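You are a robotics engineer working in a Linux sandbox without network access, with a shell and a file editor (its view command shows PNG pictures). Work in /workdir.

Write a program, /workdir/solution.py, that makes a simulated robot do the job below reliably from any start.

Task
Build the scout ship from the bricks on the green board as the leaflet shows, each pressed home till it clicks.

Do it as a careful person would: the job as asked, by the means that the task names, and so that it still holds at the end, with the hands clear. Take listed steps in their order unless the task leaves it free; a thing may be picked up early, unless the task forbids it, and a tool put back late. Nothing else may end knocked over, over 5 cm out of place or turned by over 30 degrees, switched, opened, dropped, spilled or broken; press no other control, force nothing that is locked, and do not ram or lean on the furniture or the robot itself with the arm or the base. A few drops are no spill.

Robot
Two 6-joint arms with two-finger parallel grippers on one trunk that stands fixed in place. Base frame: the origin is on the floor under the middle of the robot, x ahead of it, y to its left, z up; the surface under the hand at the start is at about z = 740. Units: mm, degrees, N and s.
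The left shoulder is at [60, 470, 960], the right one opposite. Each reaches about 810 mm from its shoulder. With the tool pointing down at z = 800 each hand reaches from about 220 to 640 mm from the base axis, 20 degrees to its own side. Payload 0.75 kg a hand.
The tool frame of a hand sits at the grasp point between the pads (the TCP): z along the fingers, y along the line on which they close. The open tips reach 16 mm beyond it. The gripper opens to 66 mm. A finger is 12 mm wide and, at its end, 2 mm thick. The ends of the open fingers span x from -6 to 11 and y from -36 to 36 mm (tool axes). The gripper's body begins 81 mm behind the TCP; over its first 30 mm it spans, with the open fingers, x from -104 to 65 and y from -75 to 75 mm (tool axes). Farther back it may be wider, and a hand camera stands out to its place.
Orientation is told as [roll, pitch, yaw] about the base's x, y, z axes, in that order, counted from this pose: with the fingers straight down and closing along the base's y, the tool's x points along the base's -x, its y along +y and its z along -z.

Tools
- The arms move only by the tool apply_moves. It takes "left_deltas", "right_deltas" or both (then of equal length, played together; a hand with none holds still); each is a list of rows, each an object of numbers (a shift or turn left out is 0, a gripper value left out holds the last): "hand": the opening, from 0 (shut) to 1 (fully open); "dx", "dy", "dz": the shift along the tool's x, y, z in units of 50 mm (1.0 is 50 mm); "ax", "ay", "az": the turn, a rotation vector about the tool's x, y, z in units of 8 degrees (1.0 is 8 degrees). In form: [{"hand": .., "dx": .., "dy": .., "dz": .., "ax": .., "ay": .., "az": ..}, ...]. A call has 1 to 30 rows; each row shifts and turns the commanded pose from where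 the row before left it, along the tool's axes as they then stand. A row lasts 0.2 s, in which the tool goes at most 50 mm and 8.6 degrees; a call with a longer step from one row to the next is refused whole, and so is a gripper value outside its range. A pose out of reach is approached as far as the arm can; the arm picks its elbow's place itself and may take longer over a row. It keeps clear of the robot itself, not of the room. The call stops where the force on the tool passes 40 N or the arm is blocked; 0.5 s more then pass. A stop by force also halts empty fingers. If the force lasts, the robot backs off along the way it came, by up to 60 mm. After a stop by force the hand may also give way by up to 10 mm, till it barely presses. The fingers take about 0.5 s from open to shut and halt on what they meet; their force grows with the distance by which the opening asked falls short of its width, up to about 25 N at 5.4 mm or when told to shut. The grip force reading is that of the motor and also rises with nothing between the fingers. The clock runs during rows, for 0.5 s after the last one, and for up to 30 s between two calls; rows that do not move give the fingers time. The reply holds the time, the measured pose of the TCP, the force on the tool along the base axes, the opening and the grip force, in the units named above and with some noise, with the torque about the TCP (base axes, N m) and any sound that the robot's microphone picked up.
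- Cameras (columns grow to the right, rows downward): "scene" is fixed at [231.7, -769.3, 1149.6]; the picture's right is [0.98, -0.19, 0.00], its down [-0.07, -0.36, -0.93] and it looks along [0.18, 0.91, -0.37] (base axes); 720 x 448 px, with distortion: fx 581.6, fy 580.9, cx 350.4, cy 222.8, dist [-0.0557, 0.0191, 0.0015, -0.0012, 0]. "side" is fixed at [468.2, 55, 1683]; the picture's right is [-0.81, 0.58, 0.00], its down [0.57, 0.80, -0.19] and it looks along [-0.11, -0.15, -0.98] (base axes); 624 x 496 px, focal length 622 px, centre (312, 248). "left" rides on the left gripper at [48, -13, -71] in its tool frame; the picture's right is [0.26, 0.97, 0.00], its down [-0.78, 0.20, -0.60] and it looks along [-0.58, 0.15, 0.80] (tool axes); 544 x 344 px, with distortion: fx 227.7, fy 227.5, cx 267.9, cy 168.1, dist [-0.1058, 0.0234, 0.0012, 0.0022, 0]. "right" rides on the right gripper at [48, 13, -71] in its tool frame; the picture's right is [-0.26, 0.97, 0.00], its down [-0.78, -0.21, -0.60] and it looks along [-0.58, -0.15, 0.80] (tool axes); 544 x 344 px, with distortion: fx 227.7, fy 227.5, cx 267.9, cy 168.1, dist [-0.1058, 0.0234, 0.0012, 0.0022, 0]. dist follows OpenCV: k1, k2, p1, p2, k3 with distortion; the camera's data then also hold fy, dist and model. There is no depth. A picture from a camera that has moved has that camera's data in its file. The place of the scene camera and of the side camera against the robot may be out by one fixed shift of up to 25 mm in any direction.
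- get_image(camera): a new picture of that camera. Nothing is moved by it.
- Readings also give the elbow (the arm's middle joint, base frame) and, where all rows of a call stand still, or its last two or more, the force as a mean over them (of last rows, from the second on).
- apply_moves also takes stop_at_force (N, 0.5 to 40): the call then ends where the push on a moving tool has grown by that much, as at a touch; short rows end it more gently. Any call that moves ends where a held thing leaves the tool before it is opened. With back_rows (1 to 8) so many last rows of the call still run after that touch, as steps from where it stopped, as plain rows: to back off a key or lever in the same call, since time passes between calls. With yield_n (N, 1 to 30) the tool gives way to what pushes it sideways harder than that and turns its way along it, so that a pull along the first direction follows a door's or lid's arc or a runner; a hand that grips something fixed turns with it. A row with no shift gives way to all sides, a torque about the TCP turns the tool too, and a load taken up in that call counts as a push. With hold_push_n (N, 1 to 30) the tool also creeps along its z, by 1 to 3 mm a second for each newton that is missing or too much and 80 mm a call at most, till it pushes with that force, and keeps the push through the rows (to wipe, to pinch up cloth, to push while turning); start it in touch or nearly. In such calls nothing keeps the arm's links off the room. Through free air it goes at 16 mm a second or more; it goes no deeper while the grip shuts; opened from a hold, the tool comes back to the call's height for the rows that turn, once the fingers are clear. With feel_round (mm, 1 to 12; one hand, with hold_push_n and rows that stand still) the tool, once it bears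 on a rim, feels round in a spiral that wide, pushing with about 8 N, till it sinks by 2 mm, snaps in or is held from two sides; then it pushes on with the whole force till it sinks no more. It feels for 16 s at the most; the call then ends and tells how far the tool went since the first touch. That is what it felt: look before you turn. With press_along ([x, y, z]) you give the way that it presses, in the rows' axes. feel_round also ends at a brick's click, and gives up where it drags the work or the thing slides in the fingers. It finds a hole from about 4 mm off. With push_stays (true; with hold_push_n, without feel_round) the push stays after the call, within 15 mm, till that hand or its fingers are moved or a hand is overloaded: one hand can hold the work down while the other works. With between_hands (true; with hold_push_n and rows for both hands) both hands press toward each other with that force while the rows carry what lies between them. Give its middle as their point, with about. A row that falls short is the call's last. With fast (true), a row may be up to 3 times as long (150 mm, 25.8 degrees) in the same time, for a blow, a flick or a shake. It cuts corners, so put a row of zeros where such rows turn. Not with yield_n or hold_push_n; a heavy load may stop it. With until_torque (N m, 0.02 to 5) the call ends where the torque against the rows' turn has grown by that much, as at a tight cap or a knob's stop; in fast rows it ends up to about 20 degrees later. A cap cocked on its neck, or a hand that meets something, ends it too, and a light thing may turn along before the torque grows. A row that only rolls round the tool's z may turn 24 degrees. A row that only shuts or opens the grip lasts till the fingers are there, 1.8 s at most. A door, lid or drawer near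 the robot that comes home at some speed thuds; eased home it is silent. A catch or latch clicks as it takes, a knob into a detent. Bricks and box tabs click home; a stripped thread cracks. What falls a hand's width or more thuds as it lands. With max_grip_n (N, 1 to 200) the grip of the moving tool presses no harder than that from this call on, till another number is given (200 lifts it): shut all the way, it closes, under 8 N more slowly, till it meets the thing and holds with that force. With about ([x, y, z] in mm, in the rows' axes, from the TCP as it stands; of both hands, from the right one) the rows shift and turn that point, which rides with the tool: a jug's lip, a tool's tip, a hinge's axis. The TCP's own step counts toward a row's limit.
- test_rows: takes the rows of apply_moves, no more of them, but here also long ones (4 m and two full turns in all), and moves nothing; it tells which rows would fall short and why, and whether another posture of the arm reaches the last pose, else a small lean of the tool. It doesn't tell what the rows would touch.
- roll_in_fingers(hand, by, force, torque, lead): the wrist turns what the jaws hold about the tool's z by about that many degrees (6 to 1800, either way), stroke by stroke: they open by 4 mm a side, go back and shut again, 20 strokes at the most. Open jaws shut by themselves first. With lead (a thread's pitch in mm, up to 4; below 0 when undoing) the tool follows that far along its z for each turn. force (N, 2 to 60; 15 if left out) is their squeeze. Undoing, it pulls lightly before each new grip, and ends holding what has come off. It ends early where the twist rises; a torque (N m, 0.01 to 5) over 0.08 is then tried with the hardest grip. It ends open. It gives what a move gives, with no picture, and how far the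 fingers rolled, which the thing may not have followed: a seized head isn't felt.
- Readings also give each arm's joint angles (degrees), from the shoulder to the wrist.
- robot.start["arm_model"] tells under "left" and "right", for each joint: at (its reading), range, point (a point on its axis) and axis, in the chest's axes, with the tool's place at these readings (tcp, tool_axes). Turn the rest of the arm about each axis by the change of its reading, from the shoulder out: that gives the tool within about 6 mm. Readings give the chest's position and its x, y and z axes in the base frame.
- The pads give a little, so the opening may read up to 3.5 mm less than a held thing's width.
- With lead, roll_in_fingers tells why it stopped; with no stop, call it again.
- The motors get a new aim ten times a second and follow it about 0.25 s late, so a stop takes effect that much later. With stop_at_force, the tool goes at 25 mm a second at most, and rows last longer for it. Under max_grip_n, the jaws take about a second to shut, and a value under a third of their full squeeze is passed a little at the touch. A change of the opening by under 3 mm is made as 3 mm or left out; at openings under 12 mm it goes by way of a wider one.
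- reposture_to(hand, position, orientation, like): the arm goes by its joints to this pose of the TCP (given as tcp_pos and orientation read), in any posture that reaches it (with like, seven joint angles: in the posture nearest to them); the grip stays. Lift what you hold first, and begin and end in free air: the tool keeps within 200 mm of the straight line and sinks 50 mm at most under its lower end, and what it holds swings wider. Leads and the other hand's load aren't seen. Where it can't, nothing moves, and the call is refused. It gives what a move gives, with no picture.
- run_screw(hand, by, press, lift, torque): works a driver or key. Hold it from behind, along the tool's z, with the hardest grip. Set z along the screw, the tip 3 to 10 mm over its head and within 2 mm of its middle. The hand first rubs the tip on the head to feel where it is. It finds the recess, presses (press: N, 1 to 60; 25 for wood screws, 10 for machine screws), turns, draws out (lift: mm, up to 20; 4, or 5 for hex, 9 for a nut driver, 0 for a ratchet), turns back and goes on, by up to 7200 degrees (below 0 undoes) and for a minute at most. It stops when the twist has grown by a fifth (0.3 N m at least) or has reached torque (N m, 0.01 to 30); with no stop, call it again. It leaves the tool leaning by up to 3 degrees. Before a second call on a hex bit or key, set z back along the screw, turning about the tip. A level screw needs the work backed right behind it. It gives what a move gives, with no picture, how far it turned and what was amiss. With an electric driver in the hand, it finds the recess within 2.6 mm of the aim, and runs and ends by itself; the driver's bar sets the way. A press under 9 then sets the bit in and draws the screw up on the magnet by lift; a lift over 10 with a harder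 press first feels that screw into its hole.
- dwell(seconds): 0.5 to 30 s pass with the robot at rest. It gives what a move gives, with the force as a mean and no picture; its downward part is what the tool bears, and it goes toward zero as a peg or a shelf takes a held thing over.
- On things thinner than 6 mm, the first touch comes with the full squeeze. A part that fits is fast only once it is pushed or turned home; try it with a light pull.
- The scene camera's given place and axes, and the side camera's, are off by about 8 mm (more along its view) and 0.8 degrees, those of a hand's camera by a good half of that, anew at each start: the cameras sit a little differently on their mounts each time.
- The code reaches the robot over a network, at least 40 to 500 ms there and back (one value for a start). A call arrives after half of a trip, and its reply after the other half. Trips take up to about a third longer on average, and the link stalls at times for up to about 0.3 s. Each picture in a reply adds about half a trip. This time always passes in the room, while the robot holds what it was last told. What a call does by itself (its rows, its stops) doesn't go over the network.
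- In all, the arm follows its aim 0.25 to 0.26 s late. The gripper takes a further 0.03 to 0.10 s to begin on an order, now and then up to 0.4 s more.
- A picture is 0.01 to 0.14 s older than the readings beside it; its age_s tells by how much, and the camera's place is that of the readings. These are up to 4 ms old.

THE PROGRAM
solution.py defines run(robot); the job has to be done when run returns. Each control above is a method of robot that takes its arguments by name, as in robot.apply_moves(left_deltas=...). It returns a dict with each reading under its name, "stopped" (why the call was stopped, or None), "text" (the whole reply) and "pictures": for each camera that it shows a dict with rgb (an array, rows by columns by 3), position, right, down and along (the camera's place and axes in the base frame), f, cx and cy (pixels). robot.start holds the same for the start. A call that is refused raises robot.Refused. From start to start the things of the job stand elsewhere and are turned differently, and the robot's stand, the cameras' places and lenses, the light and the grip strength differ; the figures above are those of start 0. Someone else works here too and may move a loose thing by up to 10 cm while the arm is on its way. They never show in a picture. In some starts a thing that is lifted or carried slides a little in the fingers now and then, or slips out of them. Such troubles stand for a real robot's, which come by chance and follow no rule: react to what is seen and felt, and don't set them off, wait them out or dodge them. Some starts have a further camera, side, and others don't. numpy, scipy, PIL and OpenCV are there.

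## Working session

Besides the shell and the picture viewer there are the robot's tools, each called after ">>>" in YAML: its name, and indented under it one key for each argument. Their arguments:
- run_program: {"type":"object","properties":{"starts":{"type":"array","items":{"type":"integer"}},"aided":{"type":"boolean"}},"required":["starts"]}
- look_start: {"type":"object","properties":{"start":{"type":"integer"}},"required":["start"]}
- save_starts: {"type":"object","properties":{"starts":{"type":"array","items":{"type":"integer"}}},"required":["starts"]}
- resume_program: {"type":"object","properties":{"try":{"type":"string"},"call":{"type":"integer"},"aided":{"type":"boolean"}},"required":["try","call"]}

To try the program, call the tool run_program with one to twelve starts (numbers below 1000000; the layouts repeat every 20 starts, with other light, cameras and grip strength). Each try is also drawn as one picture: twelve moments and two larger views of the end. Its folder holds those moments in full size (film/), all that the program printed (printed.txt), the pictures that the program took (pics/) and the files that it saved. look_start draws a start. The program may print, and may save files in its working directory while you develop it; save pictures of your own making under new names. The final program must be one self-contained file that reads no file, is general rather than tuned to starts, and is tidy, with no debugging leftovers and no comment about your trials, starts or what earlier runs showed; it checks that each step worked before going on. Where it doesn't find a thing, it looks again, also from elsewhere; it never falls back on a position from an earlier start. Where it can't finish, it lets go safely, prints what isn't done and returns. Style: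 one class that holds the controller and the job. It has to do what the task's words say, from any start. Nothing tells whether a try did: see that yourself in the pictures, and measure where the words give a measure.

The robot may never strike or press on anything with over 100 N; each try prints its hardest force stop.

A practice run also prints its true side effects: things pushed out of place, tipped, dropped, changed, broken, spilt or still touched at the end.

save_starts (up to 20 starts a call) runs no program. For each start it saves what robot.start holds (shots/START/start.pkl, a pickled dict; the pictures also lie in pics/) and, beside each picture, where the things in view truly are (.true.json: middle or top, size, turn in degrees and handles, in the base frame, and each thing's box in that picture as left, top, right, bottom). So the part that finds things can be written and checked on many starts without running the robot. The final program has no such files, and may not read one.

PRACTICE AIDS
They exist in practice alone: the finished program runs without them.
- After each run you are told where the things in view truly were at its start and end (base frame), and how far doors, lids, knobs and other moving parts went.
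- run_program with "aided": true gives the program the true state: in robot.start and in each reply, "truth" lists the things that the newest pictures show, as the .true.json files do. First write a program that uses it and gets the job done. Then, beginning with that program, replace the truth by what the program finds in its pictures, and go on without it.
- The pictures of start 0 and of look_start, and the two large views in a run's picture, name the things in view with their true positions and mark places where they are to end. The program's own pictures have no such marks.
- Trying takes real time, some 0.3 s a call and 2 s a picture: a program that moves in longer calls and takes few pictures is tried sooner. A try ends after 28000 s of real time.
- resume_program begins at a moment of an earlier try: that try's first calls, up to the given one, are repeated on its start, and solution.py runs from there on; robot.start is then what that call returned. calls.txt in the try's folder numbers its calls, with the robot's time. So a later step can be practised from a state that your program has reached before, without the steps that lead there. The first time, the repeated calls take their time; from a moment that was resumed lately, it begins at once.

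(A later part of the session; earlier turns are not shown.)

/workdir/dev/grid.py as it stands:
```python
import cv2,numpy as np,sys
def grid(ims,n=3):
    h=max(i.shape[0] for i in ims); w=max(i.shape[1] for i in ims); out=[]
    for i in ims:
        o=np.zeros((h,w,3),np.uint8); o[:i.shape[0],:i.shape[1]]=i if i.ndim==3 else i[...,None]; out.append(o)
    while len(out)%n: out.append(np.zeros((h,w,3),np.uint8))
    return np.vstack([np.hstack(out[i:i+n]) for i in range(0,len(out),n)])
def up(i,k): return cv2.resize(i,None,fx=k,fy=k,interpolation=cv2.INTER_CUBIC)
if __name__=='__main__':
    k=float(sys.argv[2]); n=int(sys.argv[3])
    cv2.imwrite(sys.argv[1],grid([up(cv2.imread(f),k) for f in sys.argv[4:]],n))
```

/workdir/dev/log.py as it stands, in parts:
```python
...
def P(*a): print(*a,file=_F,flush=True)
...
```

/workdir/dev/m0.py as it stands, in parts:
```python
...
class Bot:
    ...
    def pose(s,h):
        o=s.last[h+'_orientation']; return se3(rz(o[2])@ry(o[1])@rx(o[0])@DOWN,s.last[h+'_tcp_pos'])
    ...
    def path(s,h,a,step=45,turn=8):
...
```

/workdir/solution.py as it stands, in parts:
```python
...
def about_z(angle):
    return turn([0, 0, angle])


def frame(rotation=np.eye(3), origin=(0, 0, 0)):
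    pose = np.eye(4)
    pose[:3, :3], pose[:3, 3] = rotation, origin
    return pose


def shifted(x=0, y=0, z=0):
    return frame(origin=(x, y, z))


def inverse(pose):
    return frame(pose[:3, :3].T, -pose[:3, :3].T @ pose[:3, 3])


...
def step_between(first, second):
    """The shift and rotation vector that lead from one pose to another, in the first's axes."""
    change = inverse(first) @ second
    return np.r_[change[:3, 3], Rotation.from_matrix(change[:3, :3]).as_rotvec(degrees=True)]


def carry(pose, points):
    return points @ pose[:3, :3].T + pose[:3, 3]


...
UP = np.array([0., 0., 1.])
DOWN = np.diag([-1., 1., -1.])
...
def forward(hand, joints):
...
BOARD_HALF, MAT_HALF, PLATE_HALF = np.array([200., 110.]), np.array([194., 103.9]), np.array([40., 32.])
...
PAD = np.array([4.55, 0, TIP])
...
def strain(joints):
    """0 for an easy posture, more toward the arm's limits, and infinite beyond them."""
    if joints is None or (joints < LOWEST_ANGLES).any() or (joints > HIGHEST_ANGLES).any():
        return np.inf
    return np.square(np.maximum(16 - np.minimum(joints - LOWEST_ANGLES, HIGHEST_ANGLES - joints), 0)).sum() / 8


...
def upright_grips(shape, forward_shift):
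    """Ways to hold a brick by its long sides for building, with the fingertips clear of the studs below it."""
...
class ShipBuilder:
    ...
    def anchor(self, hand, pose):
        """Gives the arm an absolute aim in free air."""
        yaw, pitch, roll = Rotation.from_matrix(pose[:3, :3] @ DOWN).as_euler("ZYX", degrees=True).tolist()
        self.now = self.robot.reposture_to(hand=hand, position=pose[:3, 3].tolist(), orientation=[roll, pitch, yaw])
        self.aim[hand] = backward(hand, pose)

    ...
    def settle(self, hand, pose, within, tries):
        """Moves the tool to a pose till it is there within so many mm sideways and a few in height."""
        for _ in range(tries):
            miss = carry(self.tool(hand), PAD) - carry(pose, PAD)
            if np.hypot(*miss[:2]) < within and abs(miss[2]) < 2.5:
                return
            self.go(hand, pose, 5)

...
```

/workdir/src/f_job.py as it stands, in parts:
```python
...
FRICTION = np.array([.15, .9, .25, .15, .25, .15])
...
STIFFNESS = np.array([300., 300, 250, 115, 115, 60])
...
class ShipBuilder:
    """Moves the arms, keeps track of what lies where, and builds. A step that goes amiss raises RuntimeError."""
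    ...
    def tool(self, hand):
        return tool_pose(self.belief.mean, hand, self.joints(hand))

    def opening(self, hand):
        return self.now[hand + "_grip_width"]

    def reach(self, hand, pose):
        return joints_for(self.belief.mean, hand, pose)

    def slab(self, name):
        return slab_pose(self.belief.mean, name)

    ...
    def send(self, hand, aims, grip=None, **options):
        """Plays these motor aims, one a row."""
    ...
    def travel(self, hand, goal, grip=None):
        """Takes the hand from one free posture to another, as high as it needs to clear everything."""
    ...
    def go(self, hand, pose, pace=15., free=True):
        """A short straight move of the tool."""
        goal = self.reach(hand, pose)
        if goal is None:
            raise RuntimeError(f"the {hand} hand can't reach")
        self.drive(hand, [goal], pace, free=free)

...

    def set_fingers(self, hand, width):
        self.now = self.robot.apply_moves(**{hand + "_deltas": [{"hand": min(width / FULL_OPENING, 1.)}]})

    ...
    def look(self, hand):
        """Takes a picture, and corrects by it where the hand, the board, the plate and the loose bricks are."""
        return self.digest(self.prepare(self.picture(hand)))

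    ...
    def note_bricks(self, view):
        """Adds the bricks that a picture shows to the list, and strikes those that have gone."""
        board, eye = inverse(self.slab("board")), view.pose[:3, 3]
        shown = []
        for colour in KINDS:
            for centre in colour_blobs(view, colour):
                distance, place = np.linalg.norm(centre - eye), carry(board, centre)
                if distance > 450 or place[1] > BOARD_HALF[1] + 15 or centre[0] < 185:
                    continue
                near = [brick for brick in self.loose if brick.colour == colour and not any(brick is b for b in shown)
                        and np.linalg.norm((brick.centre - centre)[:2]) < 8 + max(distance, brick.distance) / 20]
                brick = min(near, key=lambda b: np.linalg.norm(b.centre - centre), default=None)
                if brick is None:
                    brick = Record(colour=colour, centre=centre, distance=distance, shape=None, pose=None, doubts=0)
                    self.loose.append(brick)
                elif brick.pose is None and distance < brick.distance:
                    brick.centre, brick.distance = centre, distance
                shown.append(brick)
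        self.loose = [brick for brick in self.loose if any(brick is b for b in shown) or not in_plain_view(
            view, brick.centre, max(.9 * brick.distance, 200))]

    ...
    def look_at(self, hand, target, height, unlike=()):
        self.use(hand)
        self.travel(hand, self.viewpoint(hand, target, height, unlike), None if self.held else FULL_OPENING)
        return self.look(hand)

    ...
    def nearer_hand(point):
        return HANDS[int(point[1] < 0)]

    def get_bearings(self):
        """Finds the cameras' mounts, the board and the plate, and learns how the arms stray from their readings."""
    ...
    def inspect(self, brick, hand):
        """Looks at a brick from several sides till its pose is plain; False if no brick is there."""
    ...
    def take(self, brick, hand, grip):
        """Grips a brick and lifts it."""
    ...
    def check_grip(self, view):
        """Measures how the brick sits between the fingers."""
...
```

View /workdir/view/b.png

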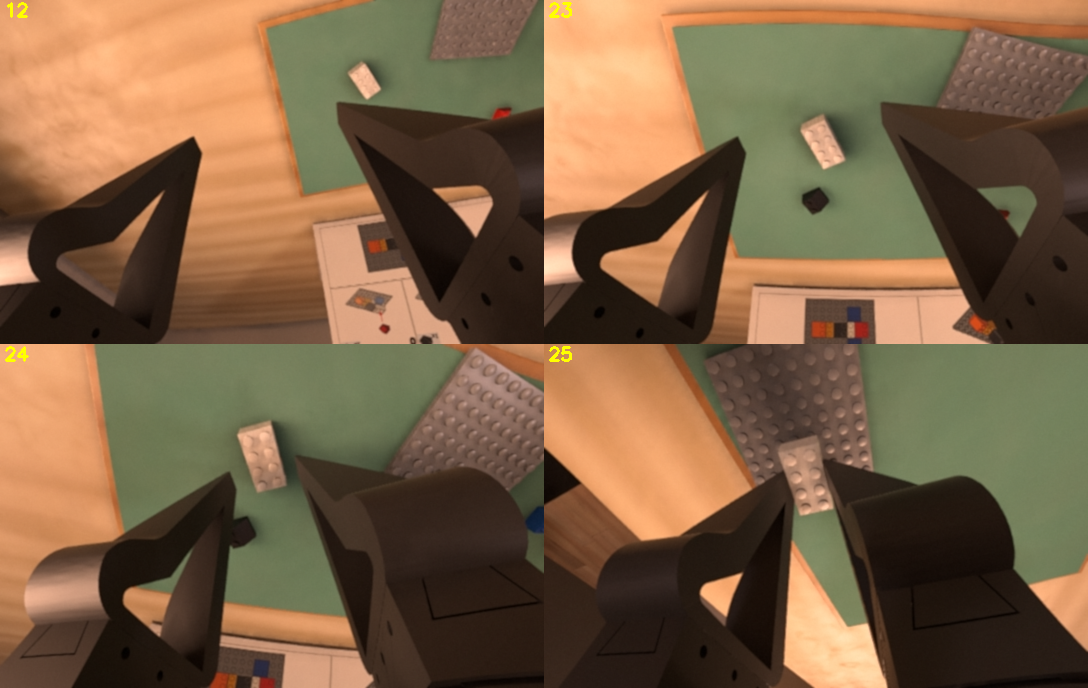

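View /workdir/view/a.png

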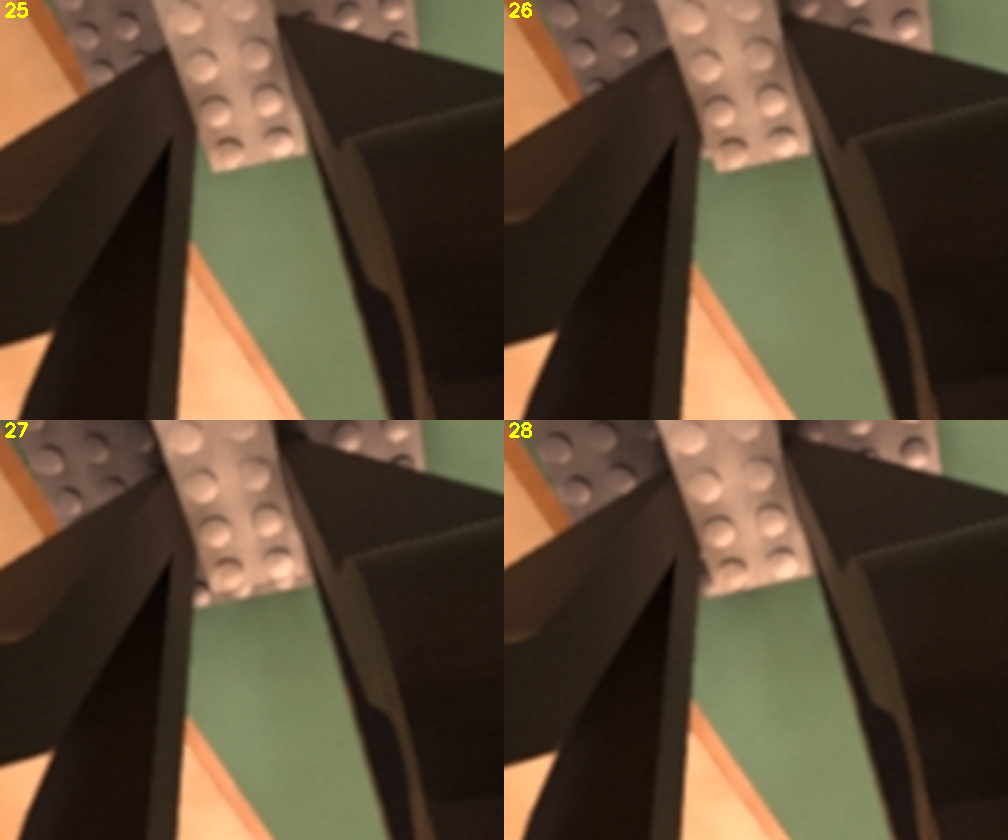

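```bash
cd /workdir; python3 - <<'E'
s=open('src/f_job.py').read()
s=s.replace('''    def set_fingers(''','''    def bend_for(self, hand, force):
        """How far the motors' aims have to lead for the fingertips to push with this force."""
        joints = self.joints(hand)
        tips = np.array([carry(forward(hand, joints + .01 * step), PAD) for step in np.vstack([np.zeros(6), np.eye(6)])])
        levers = (tips[1:] - tips[0]) / np.radians(.01) / 1000
        return np.degrees(levers @ force / STIFFNESS)

    def set_fingers(''')
s=s.replace("if distance > 450 or place[1] > BOARD_HALF[1] + 15 or centre[0] < 185:","if distance > 400 or place[1] > BOARD_HALF[1] + 15 or centre[0] < 185 or abs(place[0]) > 380:")
open('src/f_job.py','w').write(s)
E
cat >> dev/log.py <<'E'
def sound(s): return [l for l in s.now['text'].split('\n') if not l.startswith(('t:','left_','right_','chest','left joints','right joints'))]
E
cat > dev/x1.py <<'E'
def run(robot):
    s=ShipBuilder(robot)
    try: exp(s)
    except Exception: P(traceback.format_exc()); print('EXC')
def exp(s):
    s.get_bearings()
    t=[t for t in s.robot.start['truth'] if 'by-four' in t['name']][0]
    h=s.nearer_hand(s.slab('plate')[:3,3])
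    s.look_at(h,np.array(t['centre']),100)
    b=min([b for b in s.loose if b.colour=='white'],key=lambda b:np.linalg.norm(b.centre-t['centre'])); s.inspect(b,h)
    seat=shifted(-16,0,0); O=[]
    for g in upright_grips(b.shape,0):
        for a in(0,180):
            c=g.cost+strain(s.reach(h,b.pose@g.pose))+strain(s.reach(h,s.slab('plate')@seat@frame(about_z(a))@g.pose)); O.append((c,g,a))
    c,g,a=min(O,key=lambda o:o[0]); g.opening=30; seat=seat@frame(about_z(a))
    s.take(b,h,g); P('held',step_between(frame(DOWN),s.held.pose),s.opening(h),sound(s))
    s.check_grip(s.look(h))
    goal=lambda x=0,y=0,z=0: s.slab('plate')@seat@shifted(x,y,z)@inverse(s.held.pose)
    off=lambda: step_between(s.slab('plate')@seat,s.tool(h)@s.held.pose)
    s.travel(h,s.reach(h,goal(z=30))); s.go(h,goal(z=10),5)
    s.look(h); P('off',off())
    for k in range(8):
        for i in range(12):
            s.go(h,goal(z=4),5); o=off(); P('  try',o)
            if np.hypot(*o[:2])<.45 and o[2]>2: break
        a0=s.aim[h].copy(); here=s.tool(h)
        down=s.reach(h,shifted(z=1.7-off()[2])@here)-s.joints(h)
        way=np.sign(down); a1=s.joints(h)+down-np.where(abs(down)>.1,s.sag[h]-FRICTION*way,s.joints(h)-a0)
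        clicked=False
        for F in(0,3,7,12,18,25,32):
            s.send(h,[a1+s.bend_for(h,-F*UP)]*2); P(k,F,'off',off(),s.now[h+'_contact_force'],sound(s))
            if 'click' in s.now['text']: clicked=True
            if F==12 and off()[2]>1.6 and k<4: break
        s.look(h); P('off',off())
        if clicked: break
        s.send(h,[a1]); s.go(h,goal(z=8),5)
    s.send(h,[a1]); s.set_fingers(h,26); s.go(h,shifted(z=30)@s.tool(h),10); s.look(h)
E
cat src/*.py dev/log.py dev/x1.py > solution.py
```

```text
(no output)
```

>>> run_program:
  starts: [0,7]
  aided: true

```text
start 0: the program ran to its end; ended at 191 s after 186 calls; force stops 0; side effects: none; picture: runs/011_start0/film.png
truly, at the start (base frame, mm): grey base plate middle [361.0, -111.0, 750.0], turned 82.0 degrees; white two-by-four brick middle [393.0, -221.0, 754.0], turned 28.0 degrees; yellow two-by-two brick middle [310.0, 10.0, 748.0], turned 104.0 degrees; orange two-by-two sloped brick middle [352.0, -30.0, 754.0], turned -169.0 degrees; blue two-by-two sloped brick middle [415.0, 157.0, 746.0], turned 103.0 degrees; blue two-by-two sloped brick middle [389.0, -29.0, 754.0], turned 103.0 degrees; white two-by-three brick middle [400.0, 8.0, 754.0], turned -159.0 degrees; black two-by-two sloped brick middle [445.0, -225.0, 754.0], turned 122.0 degrees; red two-by-two sloped brick middle [467.0, -61.0, 754.0], turned 83.0 degrees; purple two-by-two brick middle [356.0, 41.0, 754.0], turned -86.0 degrees; building board middle [430.0, -110.0, 744.0], turned -90.0 degrees; scout ship leaflet middle [708.0, -94.0, 873.0], turned -92.0 degrees
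truly, at the end (base frame, mm): grey base plate middle [356.0, -116.0, 750.0], turned 82.0 degrees; white two-by-four brick middle [356.0, -127.0, 759.0], turned -98.0 degrees; yellow two-by-two brick middle [310.0, 9.0, 748.0], turned 103.0 degrees; orange two-by-two sloped brick middle [352.0, -30.0, 754.0], turned -169.0 degrees; blue two-by-two sloped brick middle [415.0, 157.0, 746.0], turned 103.0 degrees; blue two-by-two sloped brick middle [389.0, -29.0, 754.0], turned 103.0 degrees; white two-by-three brick middle [400.0, 8.0, 754.0], turned -159.0 degrees; black two-by-two sloped brick middle [445.0, -225.0, 754.0], turned 122.0 degrees; red two-by-two sloped brick middle [467.0, -61.0, 754.0], turned 83.0 degrees; building board middle [430.0, -110.0, 744.0], turned -90.0 degrees; purple two-by-two brick middle [356.0, 40.0, 754.0], turned -86.0 degrees; scout ship leaflet middle [708.0, -94.0, 873.0], turned -92.0 degrees

start 7: the program ran to its end; ended at 226 s after 184 calls; force stops 0; side effects: none; picture: runs/011_start7/film.png
truly, at the start (base frame, mm): grey base plate middle [331.0, -110.0, 750.0], turned -89.0 degrees; white two-by-four brick middle [384.0, -221.0, 754.0], turned 171.0 degrees; yellow two-by-two brick middle [366.0, 133.0, 746.0], turned 92.0 degrees; orange two-by-two sloped brick middle [397.0, -123.0, 754.0], turned -13.0 degrees; blue two-by-two sloped brick middle [428.0, 165.0, 746.0], turned -166.0 degrees; blue two-by-two sloped brick middle [372.0, -38.0, 754.0], turned -158.0 degrees; white two-by-three brick middle [269.0, -3.0, 752.0], turned 66.0 degrees; black two-by-two sloped brick middle [267.0, -65.0, 751.0], turned -127.0 degrees; red two-by-two sloped brick middle [440.0, -173.0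, 754.0], turned 22.0 degrees; purple two-by-two brick middle [306.0, 40.0, 754.0], turned -86.0 degrees; building board middle [380.0, -110.0, 744.0], turned -90.0 degrees; scout ship leaflet middle [636.0, -217.0, 873.0], turned -82.0 degrees
truly, at the end (base frame, mm): grey base plate middle [332.0, -109.0, 750.0], turned -88.0 degrees; white two-by-four brick middle [332.0, -125.0, 758.0], turned 92.0 degrees; yellow two-by-two brick middle [366.0, 133.0, 746.0], turned 92.0 degrees; orange two-by-two sloped brick middle [397.0, -123.0, 754.0], turned -13.0 degrees; blue two-by-two sloped brick middle [428.0, 165.0, 746.0], turned -166.0 degrees; blue two-by-two sloped brick middle [372.0, -38.0, 754.0], turned -158.0 degrees; white two-by-three brick middle [269.0, -3.0, 752.0], turned 65.0 degrees; black two-by-two sloped brick middle [267.0, -65.0, 751.0], turned -127.0 degrees; red two-by-two sloped brick middle [440.0, -173.0, 754.0], turned 22.0 degrees; building board middle [380.0, -110.0, 744.0], turned -90.0 degrees; purple two-by-two brick middle [306.0, 41.0, 754.0], turned -86.0 degrees; scout ship leaflet middle [636.0, -217.0, 873.0], turned -82.0 degrees
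```

```bash
cd /workdir; for d in runs/011*; do sed -n '/^held/,$p' $d/o.txt | cut -c1-200 | head -70; done
```

```text
held [ -4.22  -0.   -19.1   -0.08   0.   180.  ] 15.1 []
  view 14 t=60 r {'b': (48, 52), 'p': (65, 80)} [ 429.09 -108.4   -90.46  359.9  -109.73   81.61] 10
  grip -9 [  -4.64   -0.06  -21.16  -22.55    0.12 -178.4 ] 15.1
  view 15 t=66 r {'b': (41, 46), 'p': (53, 66)} [ 428.99 -108.36  -90.5   359.95 -109.45   81.56] 11
off [ 0.15 -0.41 10.71 -0.26 -0.43 -0.  ]
  try [ 0.18 -0.08  1.93 -0.09 -0.31 -0.16]
  try [-0.45 -0.18  5.07  0.    0.08  0.13]
  try [-0.59 -0.1   3.49 -0.01  0.2  -0.36]
  try [ 0.43  0.74  3.68 -0.01  0.09 -0.17]
  try [ 1.71 -0.14  5.3  -0.27 -0.43  0.19]
  try [-1.62  0.78  2.82  0.28  0.3  -0.04]
  try [ 0.78 -0.82  4.83 -0.18 -0.32 -0.13]
  try [-1.23  1.09  2.51  0.18  0.39  0.29]
  try [ 0.7  -0.02  4.06 -0.2   0.08  0.08]
  try [ 2.17 -0.97  6.3  -0.26 -0.53  0.09]
  try [-0.77  0.46  4.19  0.2  -0.   -0.21]
  try [-1.78 -0.46  3.09 -0.02  0.29 -0.37]
0 0 off [-0.8  -1.04  1.89 -0.02  0.29 -0.27] [-1.6, -2.7, 0.8] []
0 3 off [ 1.04 -1.1   1.24 -0.19 -0.12 -0.13] [-0.7, -0.1, 2.3] []
0 7 off [ 0.88 -0.87  1.16 -0.1  -0.01 -0.15] [-0.3, -1.3, 8.3] []
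0 12 off [ 0.98 -0.86  1.06 -0.1  -0.01 -0.15] [1.1, 0.0, 12.9] []
0 18 off [ 0.49 -1.08 -0.45 -0.2  -0.02 -0.13] [1.3, 0.9, 17.3] []
0 25 off [-0.18 -1.03 -1.73 -0.12  0.19 -0.15] [0.8, -0.3, 20.8] []
0 32 off [-0.17 -1.13 -1.83 -0.12  0.19 -0.15] [0.3, 0.5, 27.0] []
  view 16 t=83 r {'b': (37, 40), 'p': (55, 64)} [ 428.81 -108.48  -90.51  359.83 -109.64   81.61] 12
off [ 0.04 -1.14 -1.47 -0.1   0.15 -0.26]
  try [ 0.32  0.01  3.48 -0.07 -0.26  0.14]
1 0 off [-0.83  0.39  0.92  0.    0.05 -0.18] [-1.7, -1.0, 1.4] []
1 3 off [ 0.34 -0.16 -0.02 -0.18 -0.25 -0.24] [0.8, -0.5, 1.0] []
1 7 off [-0.17 -0.29 -1.3  -0.09 -0.15 -0.27] [0.5, 0.4, 4.3] []
1 12 off [-0.12 -0.32 -1.4  -0.19 -0.05 -0.24] [-0.4, 0.9, 11.7] []
1 18 off [-0.12 -0.47 -1.52 -0.29 -0.06 -0.12] [0.3, 1.5, 19.6] []
1 25 off [-0.15 -0.39 -1.74 -0.28 -0.26 -0.13] [0.7, 1.8, 24.2] []
1 32 off [-0.14 -0.48 -1.84 -0.28 -0.26 -0.13] [1.7, 1.7, 28.9] []
  view 17 t=93 r {'b': (37, 40), 'p': (53, 64)} [ 428.85 -108.49  -90.5   359.44 -109.98   81.67] 11
off [ 0.41 -0.93 -1.65 -0.28 -0.26 -0.18]
  try [-0.8  -0.53  3.43 -0.1   0.25 -0.4 ]
  try [ 1.61 -0.33  4.77 -0.06 -0.37  0.09]
  try [-1.69  1.02  2.88  0.28  0.56 -0.09]
  try [-0.35 -0.14  2.93  0.    0.24  0.07]
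2 0 off [ 0.28 -0.18  0.87 -0.18 -0.16  0.11] [-0.5, -1.1, 0.7] []
2 3 off [-0.53  0.18 -1.    0.    0.04  0.26] [-0.6, -0.7, 2.2] []
2 7 off [-0.63  0.17 -1.2   0.    0.04  0.26] [1.6, 2.1, 5.3] []
2 12 off [-0.64  0.12 -1.31 -0.1   0.04  0.28] [1.0, 0.3, 12.6] []
2 18 off [-0.63  0.08 -1.37 -0.01  0.34  0.27] [-0.7, -0.3, 18.0] []
2 25 off [-0.59  0.23 -1.6  -0.1   0.14  0.18] [1.1, 1.4, 25.9] []
2 32 off [-0.6   0.19 -1.71 -0.2   0.14  0.2 ] [2.1, 2.0, 31.0] []
  view 18 t=105 r {'b': (36, 39), 'p': (50, 64)} [ 428.85 -108.51  -90.49  358.9  -110.39   81.71] 11
off [ 0.01 -0.38 -1.63 -0.22  0.13  0.15]
  try [-0.94  0.26  3.33  0.28  0.25 -0.15]
  try [ 0.67 -0.9   5.16 -0.09 -0.26 -0.26]
  try [ 1.41  0.25  3.76 -0.2  -0.07  0.06]
  try [-1.67  0.58  4.15  0.27  0.45 -0.15]
  try [ 0.07  0.16  4.19 -0.01  0.13  0.12]
3 0 off [ 0.38  0.29 -1.06 -0.09 -0.27  0.32] [-0.9, -0.7, 2.6] []
3 3 off [-0.1   0.53 -1.16 -0.1  -0.17  0.32] [0.3, -1.0, 6.1] []
3 7 off [-0.23  0.52 -1.45 -0.11 -0.06  0.22] [0.2, 0.6, 7.3] []
3 12 off [-0.24  0.47 -1.56 -0.21 -0.07  0.34] [0.9, 0.6, 15.3] []
3 18 off [-0.26  0.56 -1.66 -0.21 -0.07  0.34] [2.0, 1.6, 18.8] []
3 25 off [-0.26  0.56 -1.76 -0.21 -0.07  0.34] [2.9, 2.8, 22.6] []
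3 32 off [-0.37  0.5  -2.07 -0.31 -0.07  0.36] [2.2, 2.9, 34.7] []
  view 19 t=118 r {'b': (36, 40), 'p': (49, 64)} [ 428.92 -108.5   -90.49  358.59 -110.8    81.69] 10
off [ 0.25  0.12 -1.99 -0.32 -0.09  0.41]
  try [ 0.8  -0.96  3.53 -0.1  -0.18 -0.12]
  try [ 0.13 -0.6   3.66 -0.02  0.12  0.16]
  try [ 2.09 -1.15  3.3  -0.19 -0.39  0.2 ]
  try [ 1.24  0.55  4.64  0.   -0.28 -0.04]
  try [-1.6  -0.22  4.08 -0.03  0.32 -0.04]
  try [-0.12 -0.8   1.94 -0.12  0.02  0.08]
  try [ 0.99  0.96  4.64  0.1  -0.27  0.03]
held [ -5.27   0.   -18.92   0.     0.14   0.  ] 15.2 []
  view 14 t=71 r {'b': (22, 26), 'p': (29, 29)} [ 382.94 -110.78  -90.14  333.66 -110.76   91.19] 13
  grip -88 [ -5.78   0.1  -17.34  -0.    -0.39   0.14] 15.2
  view 15 t=76 r {'b': (36, 36), 'p': (79, 79)} [ 382.9  -110.97  -90.1   333.63 -110.8    91.22] 13
off [ 0.71  0.04  9.59 -0.01  0.14 -0.29]
  try [ 0.41 -0.34  4.08 -0.    0.14 -0.28]
  try [ 0.34 -0.78  4.86 -0.12 -0.35 -0.17]
  try [-0.28  0.59  4.09 -0.3  -0.05 -0.17]
  try [-1.05  1.17  2.98  0.    0.15  0.02]
  try [-0.77  0.98  3.17  0.1   0.14  0.02]
  try [-0.79  0.99  3.48  0.1   0.24 -0.08]
  try [ 0.37 -1.03  3.24  0.18 -0.24  0.12]
  try [-0.83  0.2   4.97  0.2   0.25  0.01]
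  try [ 1.04 -0.94  4.38 -0.31 -0.25 -0.07]
  try [-0.65  0.2   3.55  0.19 -0.05  0.02]
  try [-1.98  0.86  3.07  0.31  0.44 -0.09]
  try [ 2.   -1.62  6.58 -0.43 -0.53  0.13]
0 0 off [ 2.66 -1.96  2.28 -0.62 -0.63  0.14] [-1.5, -2.0, 4.7] []
0 3 off [ 2.65 -2.03  2.17 -0.52 -0.64  0.14] [-0.2, -1.3, 7.8] []
0 7 off [ 2.75 -2.13  1.77 -0.52 -0.64  0.14] [-1.3, -1.4, 12.9] []
0 12 off [ 3.09 -2.16  1.77 -0.63 -0.73  0.14] [-0.2, -0.4, 17.0] []
  view 16 t=94 r {'b': (33, 33), 'p': (78, 78)} [ 382.85 -111.07  -90.12  333.68 -110.89   91.24] 14
off [ 3.25 -1.87  1.91 -0.61 -0.7   0.1 ]
  try [-0.32 -0.05  2.82  0.02  0.18 -0.13]
1 0 off [ 0.12 -0.04  2.1   0.11 -0.02 -0.02] [0.1, 0.6, 1.7] []
1 3 off [ 0.12 -0.04  1.7   0.11 -0.02 -0.02] [0.7, 1.6, 10.8] []
1 7 off [ 0.15 -0.14  1.59  0.1  -0.12 -0.02] [-0.2, 1.1, 12.3] []
1 12 off [ 0.04 -0.11  1.59  0.2  -0.12 -0.02] [2.0, 1.9, 16.0] []
1 18 off [-0.37 -0.16  1.61  0.01 -0.02 -0.02] [0.7, 2.4, 20.1] []
1 25 off [-0.48 -0.13  1.5   0.11 -0.02 -0.02] [1.1, 0.3, 24.5] []
1 32 off [-0.64 -0.16  0.5   0.01 -0.11  0.08] [2.1, 3.7, 27.5] []
  view 17 t=106 r {'b': (33, 33), 'p': (76, 76)} [ 382.98 -111.13  -90.09  333.83 -111.3    91.3 ] 14
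off [ 0.05  0.01  0.6   0.02 -0.11  0.07]
  try [-0.52 -0.08  3.92  0.03  0.09 -0.14]
  try [ 0.43 -0.71  3.31 -0.08 -0.11 -0.24]
  try [-1.8   1.2   3.52  0.33  0.38  0.05]
  try [ 0.41  0.85  4.9   0.22 -0.02 -0.05]
  try [ 0.21 -0.42  3.12 -0.08 -0.01 -0.04]
  try [-0.41  1.59  4.    0.32  0.08 -0.05]
  try [ 0.23  0.5   3.01  0.02 -0.01  0.06]
  try [-0.49 -1.64  4.83 -0.18 -0.1  -0.14]
  try [-0.53  0.44  3.81  0.22  0.09  0.15]
  try [ 1.49 -1.64  5.03 -0.39 -0.3   0.07]
  try [-1.2   1.81  2.59  0.33  0.08 -0.05]
  try [-1.3   0.94  3.15  0.04  0.48 -0.15]
2 0 off [-0.89  1.47  1.23  0.15  0.47 -0.15] [-2.0, -2.0, 1.2] []
2 3 off [ 0.53  0.36  0.73 -0.17  0.08 -0.03] [0.7, -0.8, 2.4] []
2 7 off [ 0.53  0.26  0.63 -0.17  0.09 -0.03] [-0.2, -1.2, 9.1] []
2 12 off [ 0.52  0.16  0.63 -0.17  0.09 -0.03] [-0.5, -1.3, 13.8] []
2 18 off [ 0.41  0.09  0.62 -0.07  0.08 -0.04] [-0.5, -0.7, 19.0] []
2 25 off [ 0.41  0.09  0.62 -0.07  0.08 -0.04] [-0.2, -1.8, 25.2] []
2 32 off [ 0.31 -0.01  0.52 -0.07  0.09 -0.04] [0.4, -0.9, 32.1] []
  view 18 t=129 r {'b': (32, 32), 'p': (76, 76)} [ 383.   -111.17  -90.09  333.86 -111.1    91.29] 14
off [ 0.12 -0.03  0.52 -0.08  0.09 -0.01]
  try [ 0.65 -0.47  3.31 -0.1  -0.1   0.18]
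  try [ 0.22 -0.45  4.52 -0.09 -0.   -0.02]
  try [-0.77  0.72  2.    0.11 -0.01  0.08]
  try [-0.18  0.27  5.22  0.01 -0.    0.08]
3 0 off [ 1.37 -0.72  2.43 -0.29 -0.1   0.09] [-0.3, -1.6, 1.2] []
3 3 off [ 1.29 -0.63  1.03 -0.39 -0.1   0.09] [-0.1, -0.5, 0.6] []
3 7 off [ 1.18 -0.5   0.52 -0.29 -0.1   0.09] [-0.6, -1.6, 5.8] []
3 12 off [ 1.25 -0.62  0.53 -0.29 -0.    0.19] [-1.5, -2.6, 13.2] []
3 18 off [ 1.12 -0.71  0.54 -0.28  0.1   0.19] [-0.5, -1.0, 18.7] []
3 25 off [ 1.33 -0.89  0.62 -0.19 -0.    0.19] [-1.4, -1.2, 24.8] []
3 32 off [ 1.34 -1.02  0.63 -0.29 -0.    0.19] [-0.4, -0.5, 33.4] []
  view 19 t=144 r {'b': (32, 32), 'p': (76, 76)} [ 383.06 -111.13  -90.09  334.52 -110.11   91.53] 14
off [ 0.21 -0.15  0.5  -0.28  0.02 -0.05]
  try [ 1.29 -0.98  4.06 -0.2  -0.47  0.05]
  try [-0.74  0.67  3.16  0.21  0.02  0.03]
  try [-0.55 -0.18  4.58  0.01  0.02 -0.06]
```

```bash
cd /workdir; cat > dev/sv.py <<'E'
"""sv.py run crop(0/1) ids... : montage of logged views"""
import sys,pickle,glob; sys.path.insert(0,'dev')
from grid import *
d=glob.glob(f'runs/{sys.argv[1]}*')[0]; crop=int(sys.argv[2]); ims=[]
for i in sys.argv[3:]:
    v=pickle.load(open(f'{d}/v{int(i):03d}.pkl','rb')); im=v['rgb'][...,::-1]
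    im=up(im[65:190,195:345],3) if crop else im.copy()
    cv2.putText(im,str(i),(4,16),0,.6,(0,255,255),2); ims.append(im)
cv2.imwrite('view/a.png',grid(ims,3 if len(ims)!=4 else 2))
E
python3 dev/sv.py 011_start7 1 14 15 16 17 18 24; tail -22 runs/011_start7/o.txt | grep -v try| cut -c1-150; grep -c . runs/011_start7/o.txt; grep -i -E 'click|sound' runs/011*/o.txt runs/011*/calls.txt | head
```

```text
  view 22 t=199 r {'b': (32, 32), 'p': (76, 76)} [ 383.05 -111.25  -90.06  335.29 -110.88   91.8 ] 14
off [ 0.12 -0.07  0.36  0.02 -0.08 -0.09]
7 0 off [ 0.28  1.27  0.87  0.13  0.21 -0.2 ] [-0.2, -1.3, 2.3] []
7 3 off [0.71 0.91 0.57 0.02 0.11 0.  ] [1.0, -0.5, 7.9] []
7 7 off [0.6  0.81 0.57 0.02 0.11 0.  ] [0.4, 0.3, 13.3] []
7 12 off [0.63 0.81 0.57 0.02 0.01 0.  ] [0.9, -0.6, 16.5] []
7 18 off [0.63 0.71 0.57 0.02 0.01 0.  ] [0.4, 1.7, 21.0] []
7 25 off [ 0.43  0.49  0.57 -0.08  0.02  0.01] [0.7, 0.8, 29.0] []
7 32 off [ 0.33  0.49  0.47 -0.08  0.02  0.01] [0.8, 2.4, 34.4] []
  view 23 t=220 r {'b': (32, 32), 'p': (76, 76)} [ 383.07 -111.31  -90.06  334.92 -110.68   91.72] 14
off [ 0.12  0.02  0.44 -0.09  0.02  0.09]
  view 24 t=225 r {'b': (55, 55), 'p': (77, 77)} [ 383.23 -111.3   -90.04  334.83 -110.42   91.72] 13
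151
```

View /workdir/view/a.png

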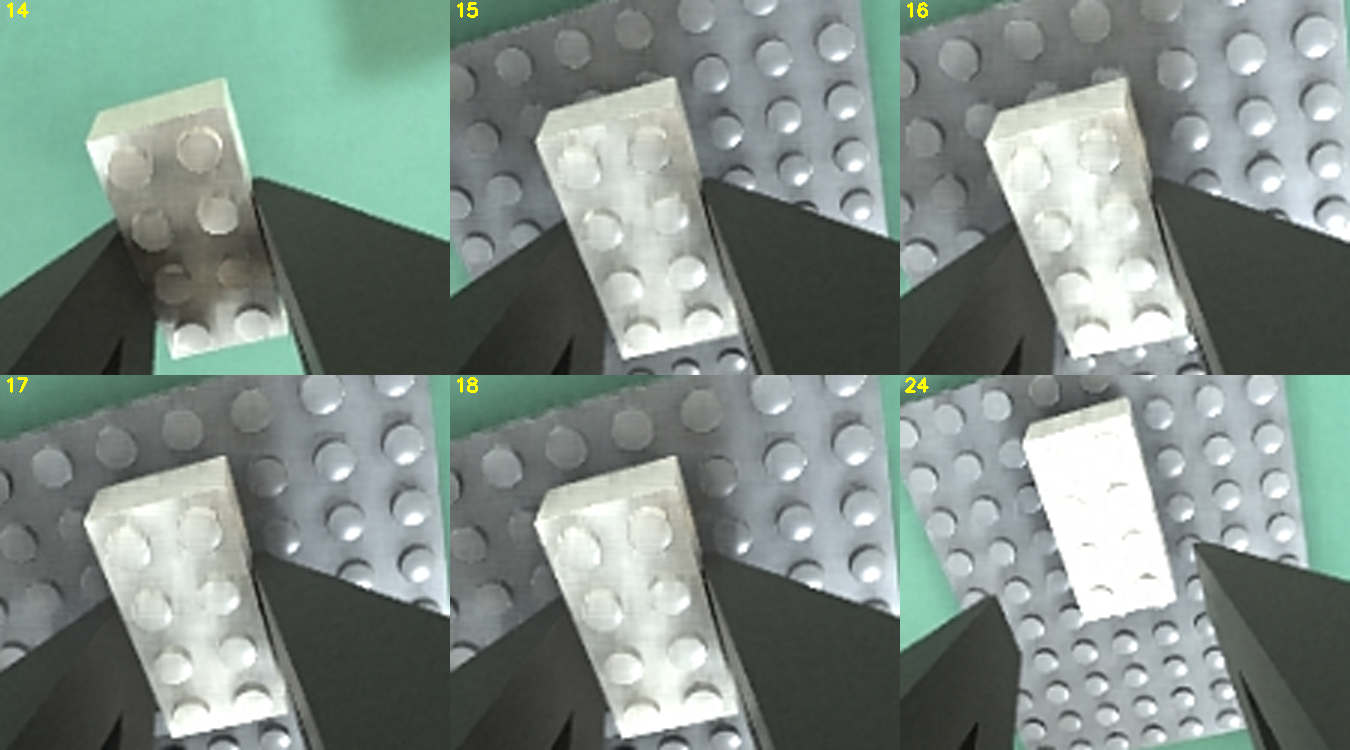

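```bash
cd /workdir; cat > dev/x1.py <<'E'
def run(robot):
    s=ShipBuilder(robot)
    try: exp(s)
    except Exception: P(traceback.format_exc()); print('EXC')
def press(s,h,Fs,off,drop):
    a0=s.aim[h].copy(); here=s.tool(h)
    down=s.reach(h,shifted(z=-drop)@here)-s.joints(h)
    a1=s.joints(h)+down-np.where(abs(down)>.1,s.sag[h]-FRICTION*np.sign(down),s.joints(h)-a0)
    for F in Fs:
        ok=s.send(h,[a1+s.bend_for(h,-F*UP)]*2); P('   F',F,'off',off(),s.now[h+'_contact_force'],sound(s))
        if not ok: return s.aim[h]
    return a1
def exp(s):
    s.get_bearings()
    h=s.nearer_hand(s.slab('plate')[:3,3])
    for name,col,seat in(('by-four','white',shifted(-16,0,0)),('red','red',shifted(24,0,0))):
        t=[t for t in s.robot.start['truth'] if name in t['name']][0]
        s.look_at(h,np.array(t['centre']),100)
        b=min([b for b in s.loose if b.colour==col],key=lambda b:np.linalg.norm(b.centre-t['centre'])); s.inspect(b,h)
        O=[]
        for g in upright_grips(b.shape,0):
            c=g.cost+strain(s.reach(h,b.pose@g.pose))+strain(s.reach(h,s.slab('plate')@seat@g.pose)); O.append((c,g))
        c,g=min(O,key=lambda o:o[0]); g.opening=30
        s.take(b,h,g); P('held',step_between(frame(DOWN),s.held.pose),s.opening(h),sound(s)); s.look(h)
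        goal=lambda x=0,y=0,z=0: s.slab('plate')@seat@shifted(x,y,z)@inverse(s.held.pose)
        off=lambda: step_between(s.slab('plate')@seat,s.tool(h)@s.held.pose)
        s.travel(h,s.reach(h,goal(z=30))); s.go(h,goal(z=10),5)
        s.look(h); P('off',off())
        for i in range(12):
            s.go(h,goal(z=4),5); o=off()
            if np.hypot(*o[:2])<.6 and o[2]>2: break
        a1=press(s,h,(0,3,7,12)+((16,20,25,30) if col=='red' else()),off,off()[2]-1.7)
        s.look(h); P('off',off())
        s.send(h,[a1]); s.set_fingers(h,26); s.held=None; s.built.append(Record(shape=b.shape,seat=seat))
        s.go(h,shifted(z=25)@s.tool(h),10); s.set_fingers(h,0); s.look(h)
        R=(inverse(s.slab('plate')@seat)@s.tool(h))[:3,:3]
        for x in((0,12,-12) if col=='white' else(-4,)):
            top=lambda z: s.slab('plate')@seat@frame(R,np.array([x,0,9.6+z])-R@PAD)
            off=lambda: carry(inverse(s.slab('plate')@seat)@s.tool(h),PAD)-[0,0,9.6]
            s.go(h,top(12),5); s.go(h,top(6),5); s.settle(h,top(6),1,5); P('top',x,off())
            a1=press(s,h,(0,4,8,12,16,20,25,30,34,38,45),off,off()[2]-3.2)
            s.send(h,[a1]); s.go(h,top(25),10); s.anchor(h,forward(h,s.joints(h))); s.look(h)
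E
cat src/*.py dev/log.py dev/x1.py > solution.py; grep -n 'sound\|micro' -i runs/*/printed.txt | head -3
```

```text
(no output)
```

>>> run_program:
  starts: [7]
  aided: true

```text
start 7: the program ran to its end; ended at 220 s after 161 calls; force stops 2, the hardest at 48 N; side effects: none; picture: runs/012_start7/film.png
truly, at the start (base frame, mm): grey base plate middle [331.0, -110.0, 750.0], turned -89.0 degrees; white two-by-four brick middle [384.0, -221.0, 754.0], turned 171.0 degrees; yellow two-by-two brick middle [366.0, 133.0, 746.0], turned 92.0 degrees; orange two-by-two sloped brick middle [397.0, -123.0, 754.0], turned -13.0 degrees; blue two-by-two sloped brick middle [428.0, 165.0, 746.0], turned -166.0 degrees; blue two-by-two sloped brick middle [372.0, -38.0, 754.0], turned -158.0 degrees; white two-by-three brick middle [269.0, -3.0, 752.0], turned 66.0 degrees; black two-by-two sloped brick middle [267.0, -65.0, 751.0], turned -127.0 degrees; red two-by-two sloped brick middle [440.0, -173.0, 754.0], turned 22.0 degrees; purple two-by-two brick middle [306.0, 40.0, 754.0], turned -86.0 degrees; building board middle [380.0, -110.0, 744.0], turned -90.0 degrees; scout ship leaflet middle [636.0, -217.0, 873.0], turned -82.0 degrees
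truly, at the end (base frame, mm): grey base plate middle [327.0, -115.0, 750.0], turned -87.0 degrees; white two-by-four brick middle [387.0, -218.0, 751.0], turned 172.0 degrees; yellow two-by-two brick middle [366.0, 133.0, 746.0], turned 92.0 degrees; orange two-by-two sloped brick middle [398.0, -125.0, 754.0], turned -12.0 degrees; blue two-by-two sloped brick middle [428.0, 165.0, 746.0], turned -166.0 degrees; blue two-by-two sloped brick middle [373.0, -38.0, 754.0], turned -157.0 degrees; white two-by-three brick middle [267.0, -3.0, 750.0], turned 68.0 degrees; black two-by-two sloped brick middle [268.0, -67.0, 751.0], turned -129.0 degrees; red two-by-two sloped brick middle [325.0, -91.0, 757.0], turned 93.0 degrees; building board middle [382.0, -107.0, 744.0], turned -89.0 degrees; purple two-by-two brick middle [306.0, 43.0, 754.0], turned -85.0 degrees; scout ship leaflet middle [636.0, -217.0, 873.0], turned -82.0 degrees
```

```bash
cd /workdir; for d in runs/012*; do sed -n '/^held/,$p' $d/o.txt | cut -c1-200 ; done
```

```text
held [ -3.92  -0.   -18.6   -0.    -0.19   0.  ] 14.0 ['stops so far: 1, the hardest at 48 N']
  view 14 t=70 r {'p': (0, 0)} [ 383.53 -110.69  -90.11  334.1  -110.94   91.12] 14
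  view 15 t=76 r {'b': (37, 39), 'p': (81, 81)} [ 383.59 -110.56  -90.16  334.06 -111.21   91.47] 14
off [ 4.01 -2.24 13.61 -0.58 -0.27 -0.38]
   F 0 off [ 0.39 -0.23  1.25 -0.16 -0.08  0.04] [-1.0, -2.6, 0.9] ['stops so far: 1, the hardest at 48 N']
   F 3 off [ 1.02 -0.57  0.55 -0.27 -0.18  0.14] [-0.4, 0.1, 1.8] ['stops so far: 1, the hardest at 48 N']
   F 7 off [ 0.37 -0.02 -0.66 -0.16  0.02  0.14] [0.3, -0.6, 3.7] ['stops so far: 1, the hardest at 48 N']
   F 12 off [-0.41  0.05 -2.07  0.05  0.21  0.03] [-0.4, -0.8, 7.0] ['stops so far: 1, the hardest at 48 N']
  view 16 t=86 r {'b': (21, 31), 'p': (73, 73)} [ 383.63 -110.52  -90.15  333.95 -111.27   91.59] 14
off [-0.18 -0.41 -2.27  0.07  0.29 -0.08]
  view 17 t=95 r {'b': (19, 29)} [ 383.73 -110.48  -90.15  333.89 -111.23   91.57] 14
top 0 [ 0.16 -0.19  5.98]
   F 0 off [-0.05  0.25  3.36] [-0.9, -0.7, 1.1] ['stops so far: 1, the hardest at 48 N']
   F 4 off [-1.52  1.2  -1.67] [-1.4, -1.2, -0.1] ['stops so far: 1, the hardest at 48 N']
   F 8 off [-2.81  2.41 -4.28] [-0.9, -2.0, 0.9] ['stops so far: 1, the hardest at 48 N']
   F 12 off [-3.85  2.96 -6.19] [0.0, -0.3, 1.5] ['stops so far: 1, the hardest at 48 N']
   F 16 off [-5.5   4.57 -8.9 ] [0.4, 0.5, 1.8] ['stops so far: 1, the hardest at 48 N']
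   F 20 off [-5.82  4.59 -9.3 ] [0.8, 0.7, 8.3] ['stops so far: 1, the hardest at 48 N']
   F 25 off [-5.92  4.58 -9.4 ] [1.6, 0.5, 12.2] ['stops so far: 1, the hardest at 48 N']
   F 30 off [-5.88  4.43 -9.49] [-0.1, 0.3, 20.7] ['stops so far: 1, the hardest at 48 N']
   F 34 off [-5.98  4.44 -9.49] [1.3, 1.9, 22.8] ['stops so far: 1, the hardest at 48 N']
   F 38 off [-5.98  4.44 -9.49] [0.4, 2.0, 25.0] ['stops so far: 1, the hardest at 48 N']
   F 45 off [-6.09  4.36 -9.5 ] [2.3, 3.0, 30.9] ['stops so far: 1, the hardest at 48 N']
  view 18 t=115 r {'b': (31, 32)} [ 383.87 -110.41  -90.14  333.86 -111.18   91.54] 14
top 12 [12.16  0.19  3.98]
   F 0 off [12.13 -0.15  3.18] [2.0, 3.3, -1.6] ['stops so far: 1, the hardest at 48 N']
   F 4 off [11.45  0.67  2.28] [2.5, 2.2, -0.8] ['stops so far: 1, the hardest at 48 N']
   F 8 off [11.03  1.09  2.38] [-0.4, 2.5, -0.7] ['stops so far: 1, the hardest at 48 N']
   F 12 off [10.2   1.01  2.48] [0.4, 0.4, 0.0] ['stops so far: 1, the hardest at 48 N']
   F 16 off [9.06 1.79 1.36] [0.4, 1.1, 0.9] ['stops so far: 1, the hardest at 48 N']
   F 20 off [ 7.1   3.49 -1.15] [1.2, 0.9, 1.6] ['stops so far: 1, the hardest at 48 N']
   F 25 off [ 4.81  5.55 -5.87] [-0.8, 0.1, 0.5] ['stops so far: 1, the hardest at 48 N']
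   F 30 off [ 4.18  5.79 -7.58] [0.2, 1.3, 6.9] ['stops so far: 1, the hardest at 48 N']
   F 34 off [ 4.07  5.77 -7.67] [0.1, 0.8, 8.8] ['stops so far: 1, the hardest at 48 N']
   F 38 off [ 4.07  5.67 -7.77] [1.3, 2.8, 16.5] ['stops so far: 1, the hardest at 48 N']
   F 45 off [ 3.97  5.68 -7.77] [0.5, 0.0, 18.8] ['stops so far: 1, the hardest at 48 N']
  view 19 t=136 r {'b': (29, 30)} [ 383.88 -110.41  -90.14  333.85 -111.17   91.51] 14
top -12 [-12.49   0.46   3.52]
   F 0 off [-12.58   0.57   3.32] [-0.1, -0.1, 1.1] ['stops so far: 1, the hardest at 48 N']
   F 4 off [-14.3    1.96  -0.61] [-0.3, -1.1, 0.9] ['stops so far: 1, the hardest at 48 N']
   F 8 off [-15.57   2.83  -2.62] [-1.4, -0.6, 0.7] ['stops so far: 1, the hardest at 48 N']
   F 12 off [-17.54   4.56  -5.93] [-0.6, 0.0, 1.7] ['stops so far: 1, the hardest at 48 N']
   F 16 off [-18.15   5.2   -7.64] [0.4, -0.7, 3.6] ['stops so far: 1, the hardest at 48 N']
   F 20 off [-18.24   5.08  -7.73] [0.6, 0.0, 11.1] ['stops so far: 1, the hardest at 48 N']
   F 25 off [-18.24   5.09  -7.83] [0.5, 1.5, 14.7] ['stops so far: 1, the hardest at 48 N']
   F 30 off [-18.33   5.11  -7.85] [1.2, 0.4, 18.5] ['stops so far: 1, the hardest at 48 N']
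   F 34 off [-18.31   5.09  -7.84] [0.9, 2.4, 21.4] ['stops so far: 1, the hardest at 48 N']
   F 38 off [-18.42   4.99  -7.84] [0.4, 0.9, 24.2] ['stops so far: 1, the hardest at 48 N']
   F 45 off [-18.52   4.99  -7.84] [2.7, 3.3, 30.6] ['stops so far: 1, the hardest at 48 N']
  view 20 t=156 r {'p': (61, 73)} [ 384.08 -110.2   -90.19  331.5  -112.27   91.72] 15
  view 21 t=158 r {'b': (96, 115), 'p': (62, 62)} [ 384.44 -110.53  -90.1   331.18 -112.73   92.04] 16
  view 22 t=159 r {'b': (91, 91), 'p': (40, 40)} [ 384.5  -110.6   -90.11  331.04 -112.89   92.09] 16
  view 23 t=163 r {'b': (111, 133), 'p': (115, 115)} [ 385.33 -110.39  -90.04  330.71 -112.96   92.26] 16
  fit red [ 444.68 -175.03  752.69] (101, 262, True, 0, 23)
  view 24 t=170 r {'b': (23, 31), 'p': (0, 0)} [ 385.3  -110.38  -90.03  330.68 -112.95   92.26] 16
held [ -4.21  -0.   -19.6   -0.     0.2    0.  ] 14.8 ['stops so far: 1, the hardest at 48 N']
  view 25 t=178 r {'b': (20, 33), 'p': (0, 0)} [ 385.29 -110.37  -90.04  330.67 -112.94   92.26] 15
  view 26 t=183 r {'b': (37, 37), 'p': (59, 59)} [ 385.54 -110.48  -89.92  330.33 -113.78   92.98] 15
off [ 0.96 -3.75 10.35 -0.09  0.19 -0.57]
   F 0 off [ 0.12  1.31  1.21  0.11 -0.12 -0.04] [-0.5, 1.2, 2.1] ['stops so far: 1, the hardest at 48 N']
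   F 3 off [ 0.12  1.21  1.21  0.11 -0.12 -0.04] [-0.3, -0.7, 7.5] ['stops so far: 1, the hardest at 48 N']
   F 7 off [ 0.01  1.15  1.13 -0.08 -0.02  0.06] [0.2, 0.9, 11.8] ['stops so far: 1, the hardest at 48 N']
   F 12 off [-0.02  1.15  1.03 -0.08  0.08  0.06] [-1.1, -1.4, 16.7] ['stops so far: 1, the hardest at 48 N']
   F 16 off [ 0.01  1.14  1.03 -0.08 -0.01  0.16] [0.6, 0.4, 19.4] ['stops so far: 1, the hardest at 48 N']
   F 20 off [ 0.01  1.14  1.03 -0.08 -0.01  0.16] [-0.4, -0.5, 21.8] ['stops so far: 1, the hardest at 48 N']
   F 25 off [-0.    0.94  0.83 -0.08 -0.01  0.16] [1.1, 1.0, 23.9] ['stops so far: 1, the hardest at 48 N']
   F 30 off [-0.1   0.95  0.53 -0.08 -0.01  0.16] [1.8, 1.7, 26.5] ['stops so far: 1, the hardest at 48 N']
  view 27 t=195 r {'b': (32, 32), 'p': (61, 61)} [ 385.76 -110.46  -89.93  330.69 -114.09   93.02] 14
off [ 0.38  1.53  0.43 -0.04  0.07  0.09]
  view 28 t=200 r {'b': (31, 31), 'p': (76, 76)} [ 385.81 -110.44  -89.92  330.5  -114.13   93.1 ] 14
top -4 [-4.4  -0.24  5.59]
   F 0 off [-5.25  0.34  2.99] [0.0, -1.4, 2.6] ['stops so far: 1, the hardest at 48 N']
   F 4 off [-4.68 -0.02  1.19] [-0.3, -1.3, 3.0] ['stops so far: 1, the hardest at 48 N']
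   F 8 off [-4.71 -0.12  0.99] [0.4, -0.5, 9.9] ['stops so far: 1, the hardest at 48 N']
   F 12 off [-4.81 -0.11  0.89] [-0.2, -1.0, 11.9] ['stops so far: 1, the hardest at 48 N']
   F 16 off [-4.78 -0.23 -0.1 ] [1.3, 1.7, 17.1] ['stops so far: 1, the hardest at 48 N']
   F 20 off [-4.78 -0.23 -0.1 ] [2.1, 1.6, 18.9] ['stops so far: 1, the hardest at 48 N']
   F 25 off [-4.78 -0.33 -0.1 ] [1.7, 1.5, 24.0] ['stops so far: 1, the hardest at 48 N']
   F 30 off [-4.88 -0.32 -0.1 ] [0.6, 1.3, 25.1] ['heard: click', 'stops so far: 1, the hardest at 48 N']
   F 34 off [-4.78 -0.33 -0.21] [2.5, 1.7, 32.3] ['stops so far: 1, the hardest at 48 N']
   F 38 off [-4.88 -0.32 -0.2 ] [1.6, 2.0, 35.7] ['stops so far: 1, the hardest at 48 N']
   F 45 off [-4.68 -0.75  1.9 ] [0.2, -1.7, 0.1] ['stops so far: 2, the hardest at 48 N', 'stopped in row 2 (right hand): the force on the tool passed its limit at 40 N (the readings are from after th
  view 29 t=220 r {'b': (37, 37), 'p': (81, 81)} [ 385.82 -110.41  -89.92  330.37 -114.13   92.55] 14
```

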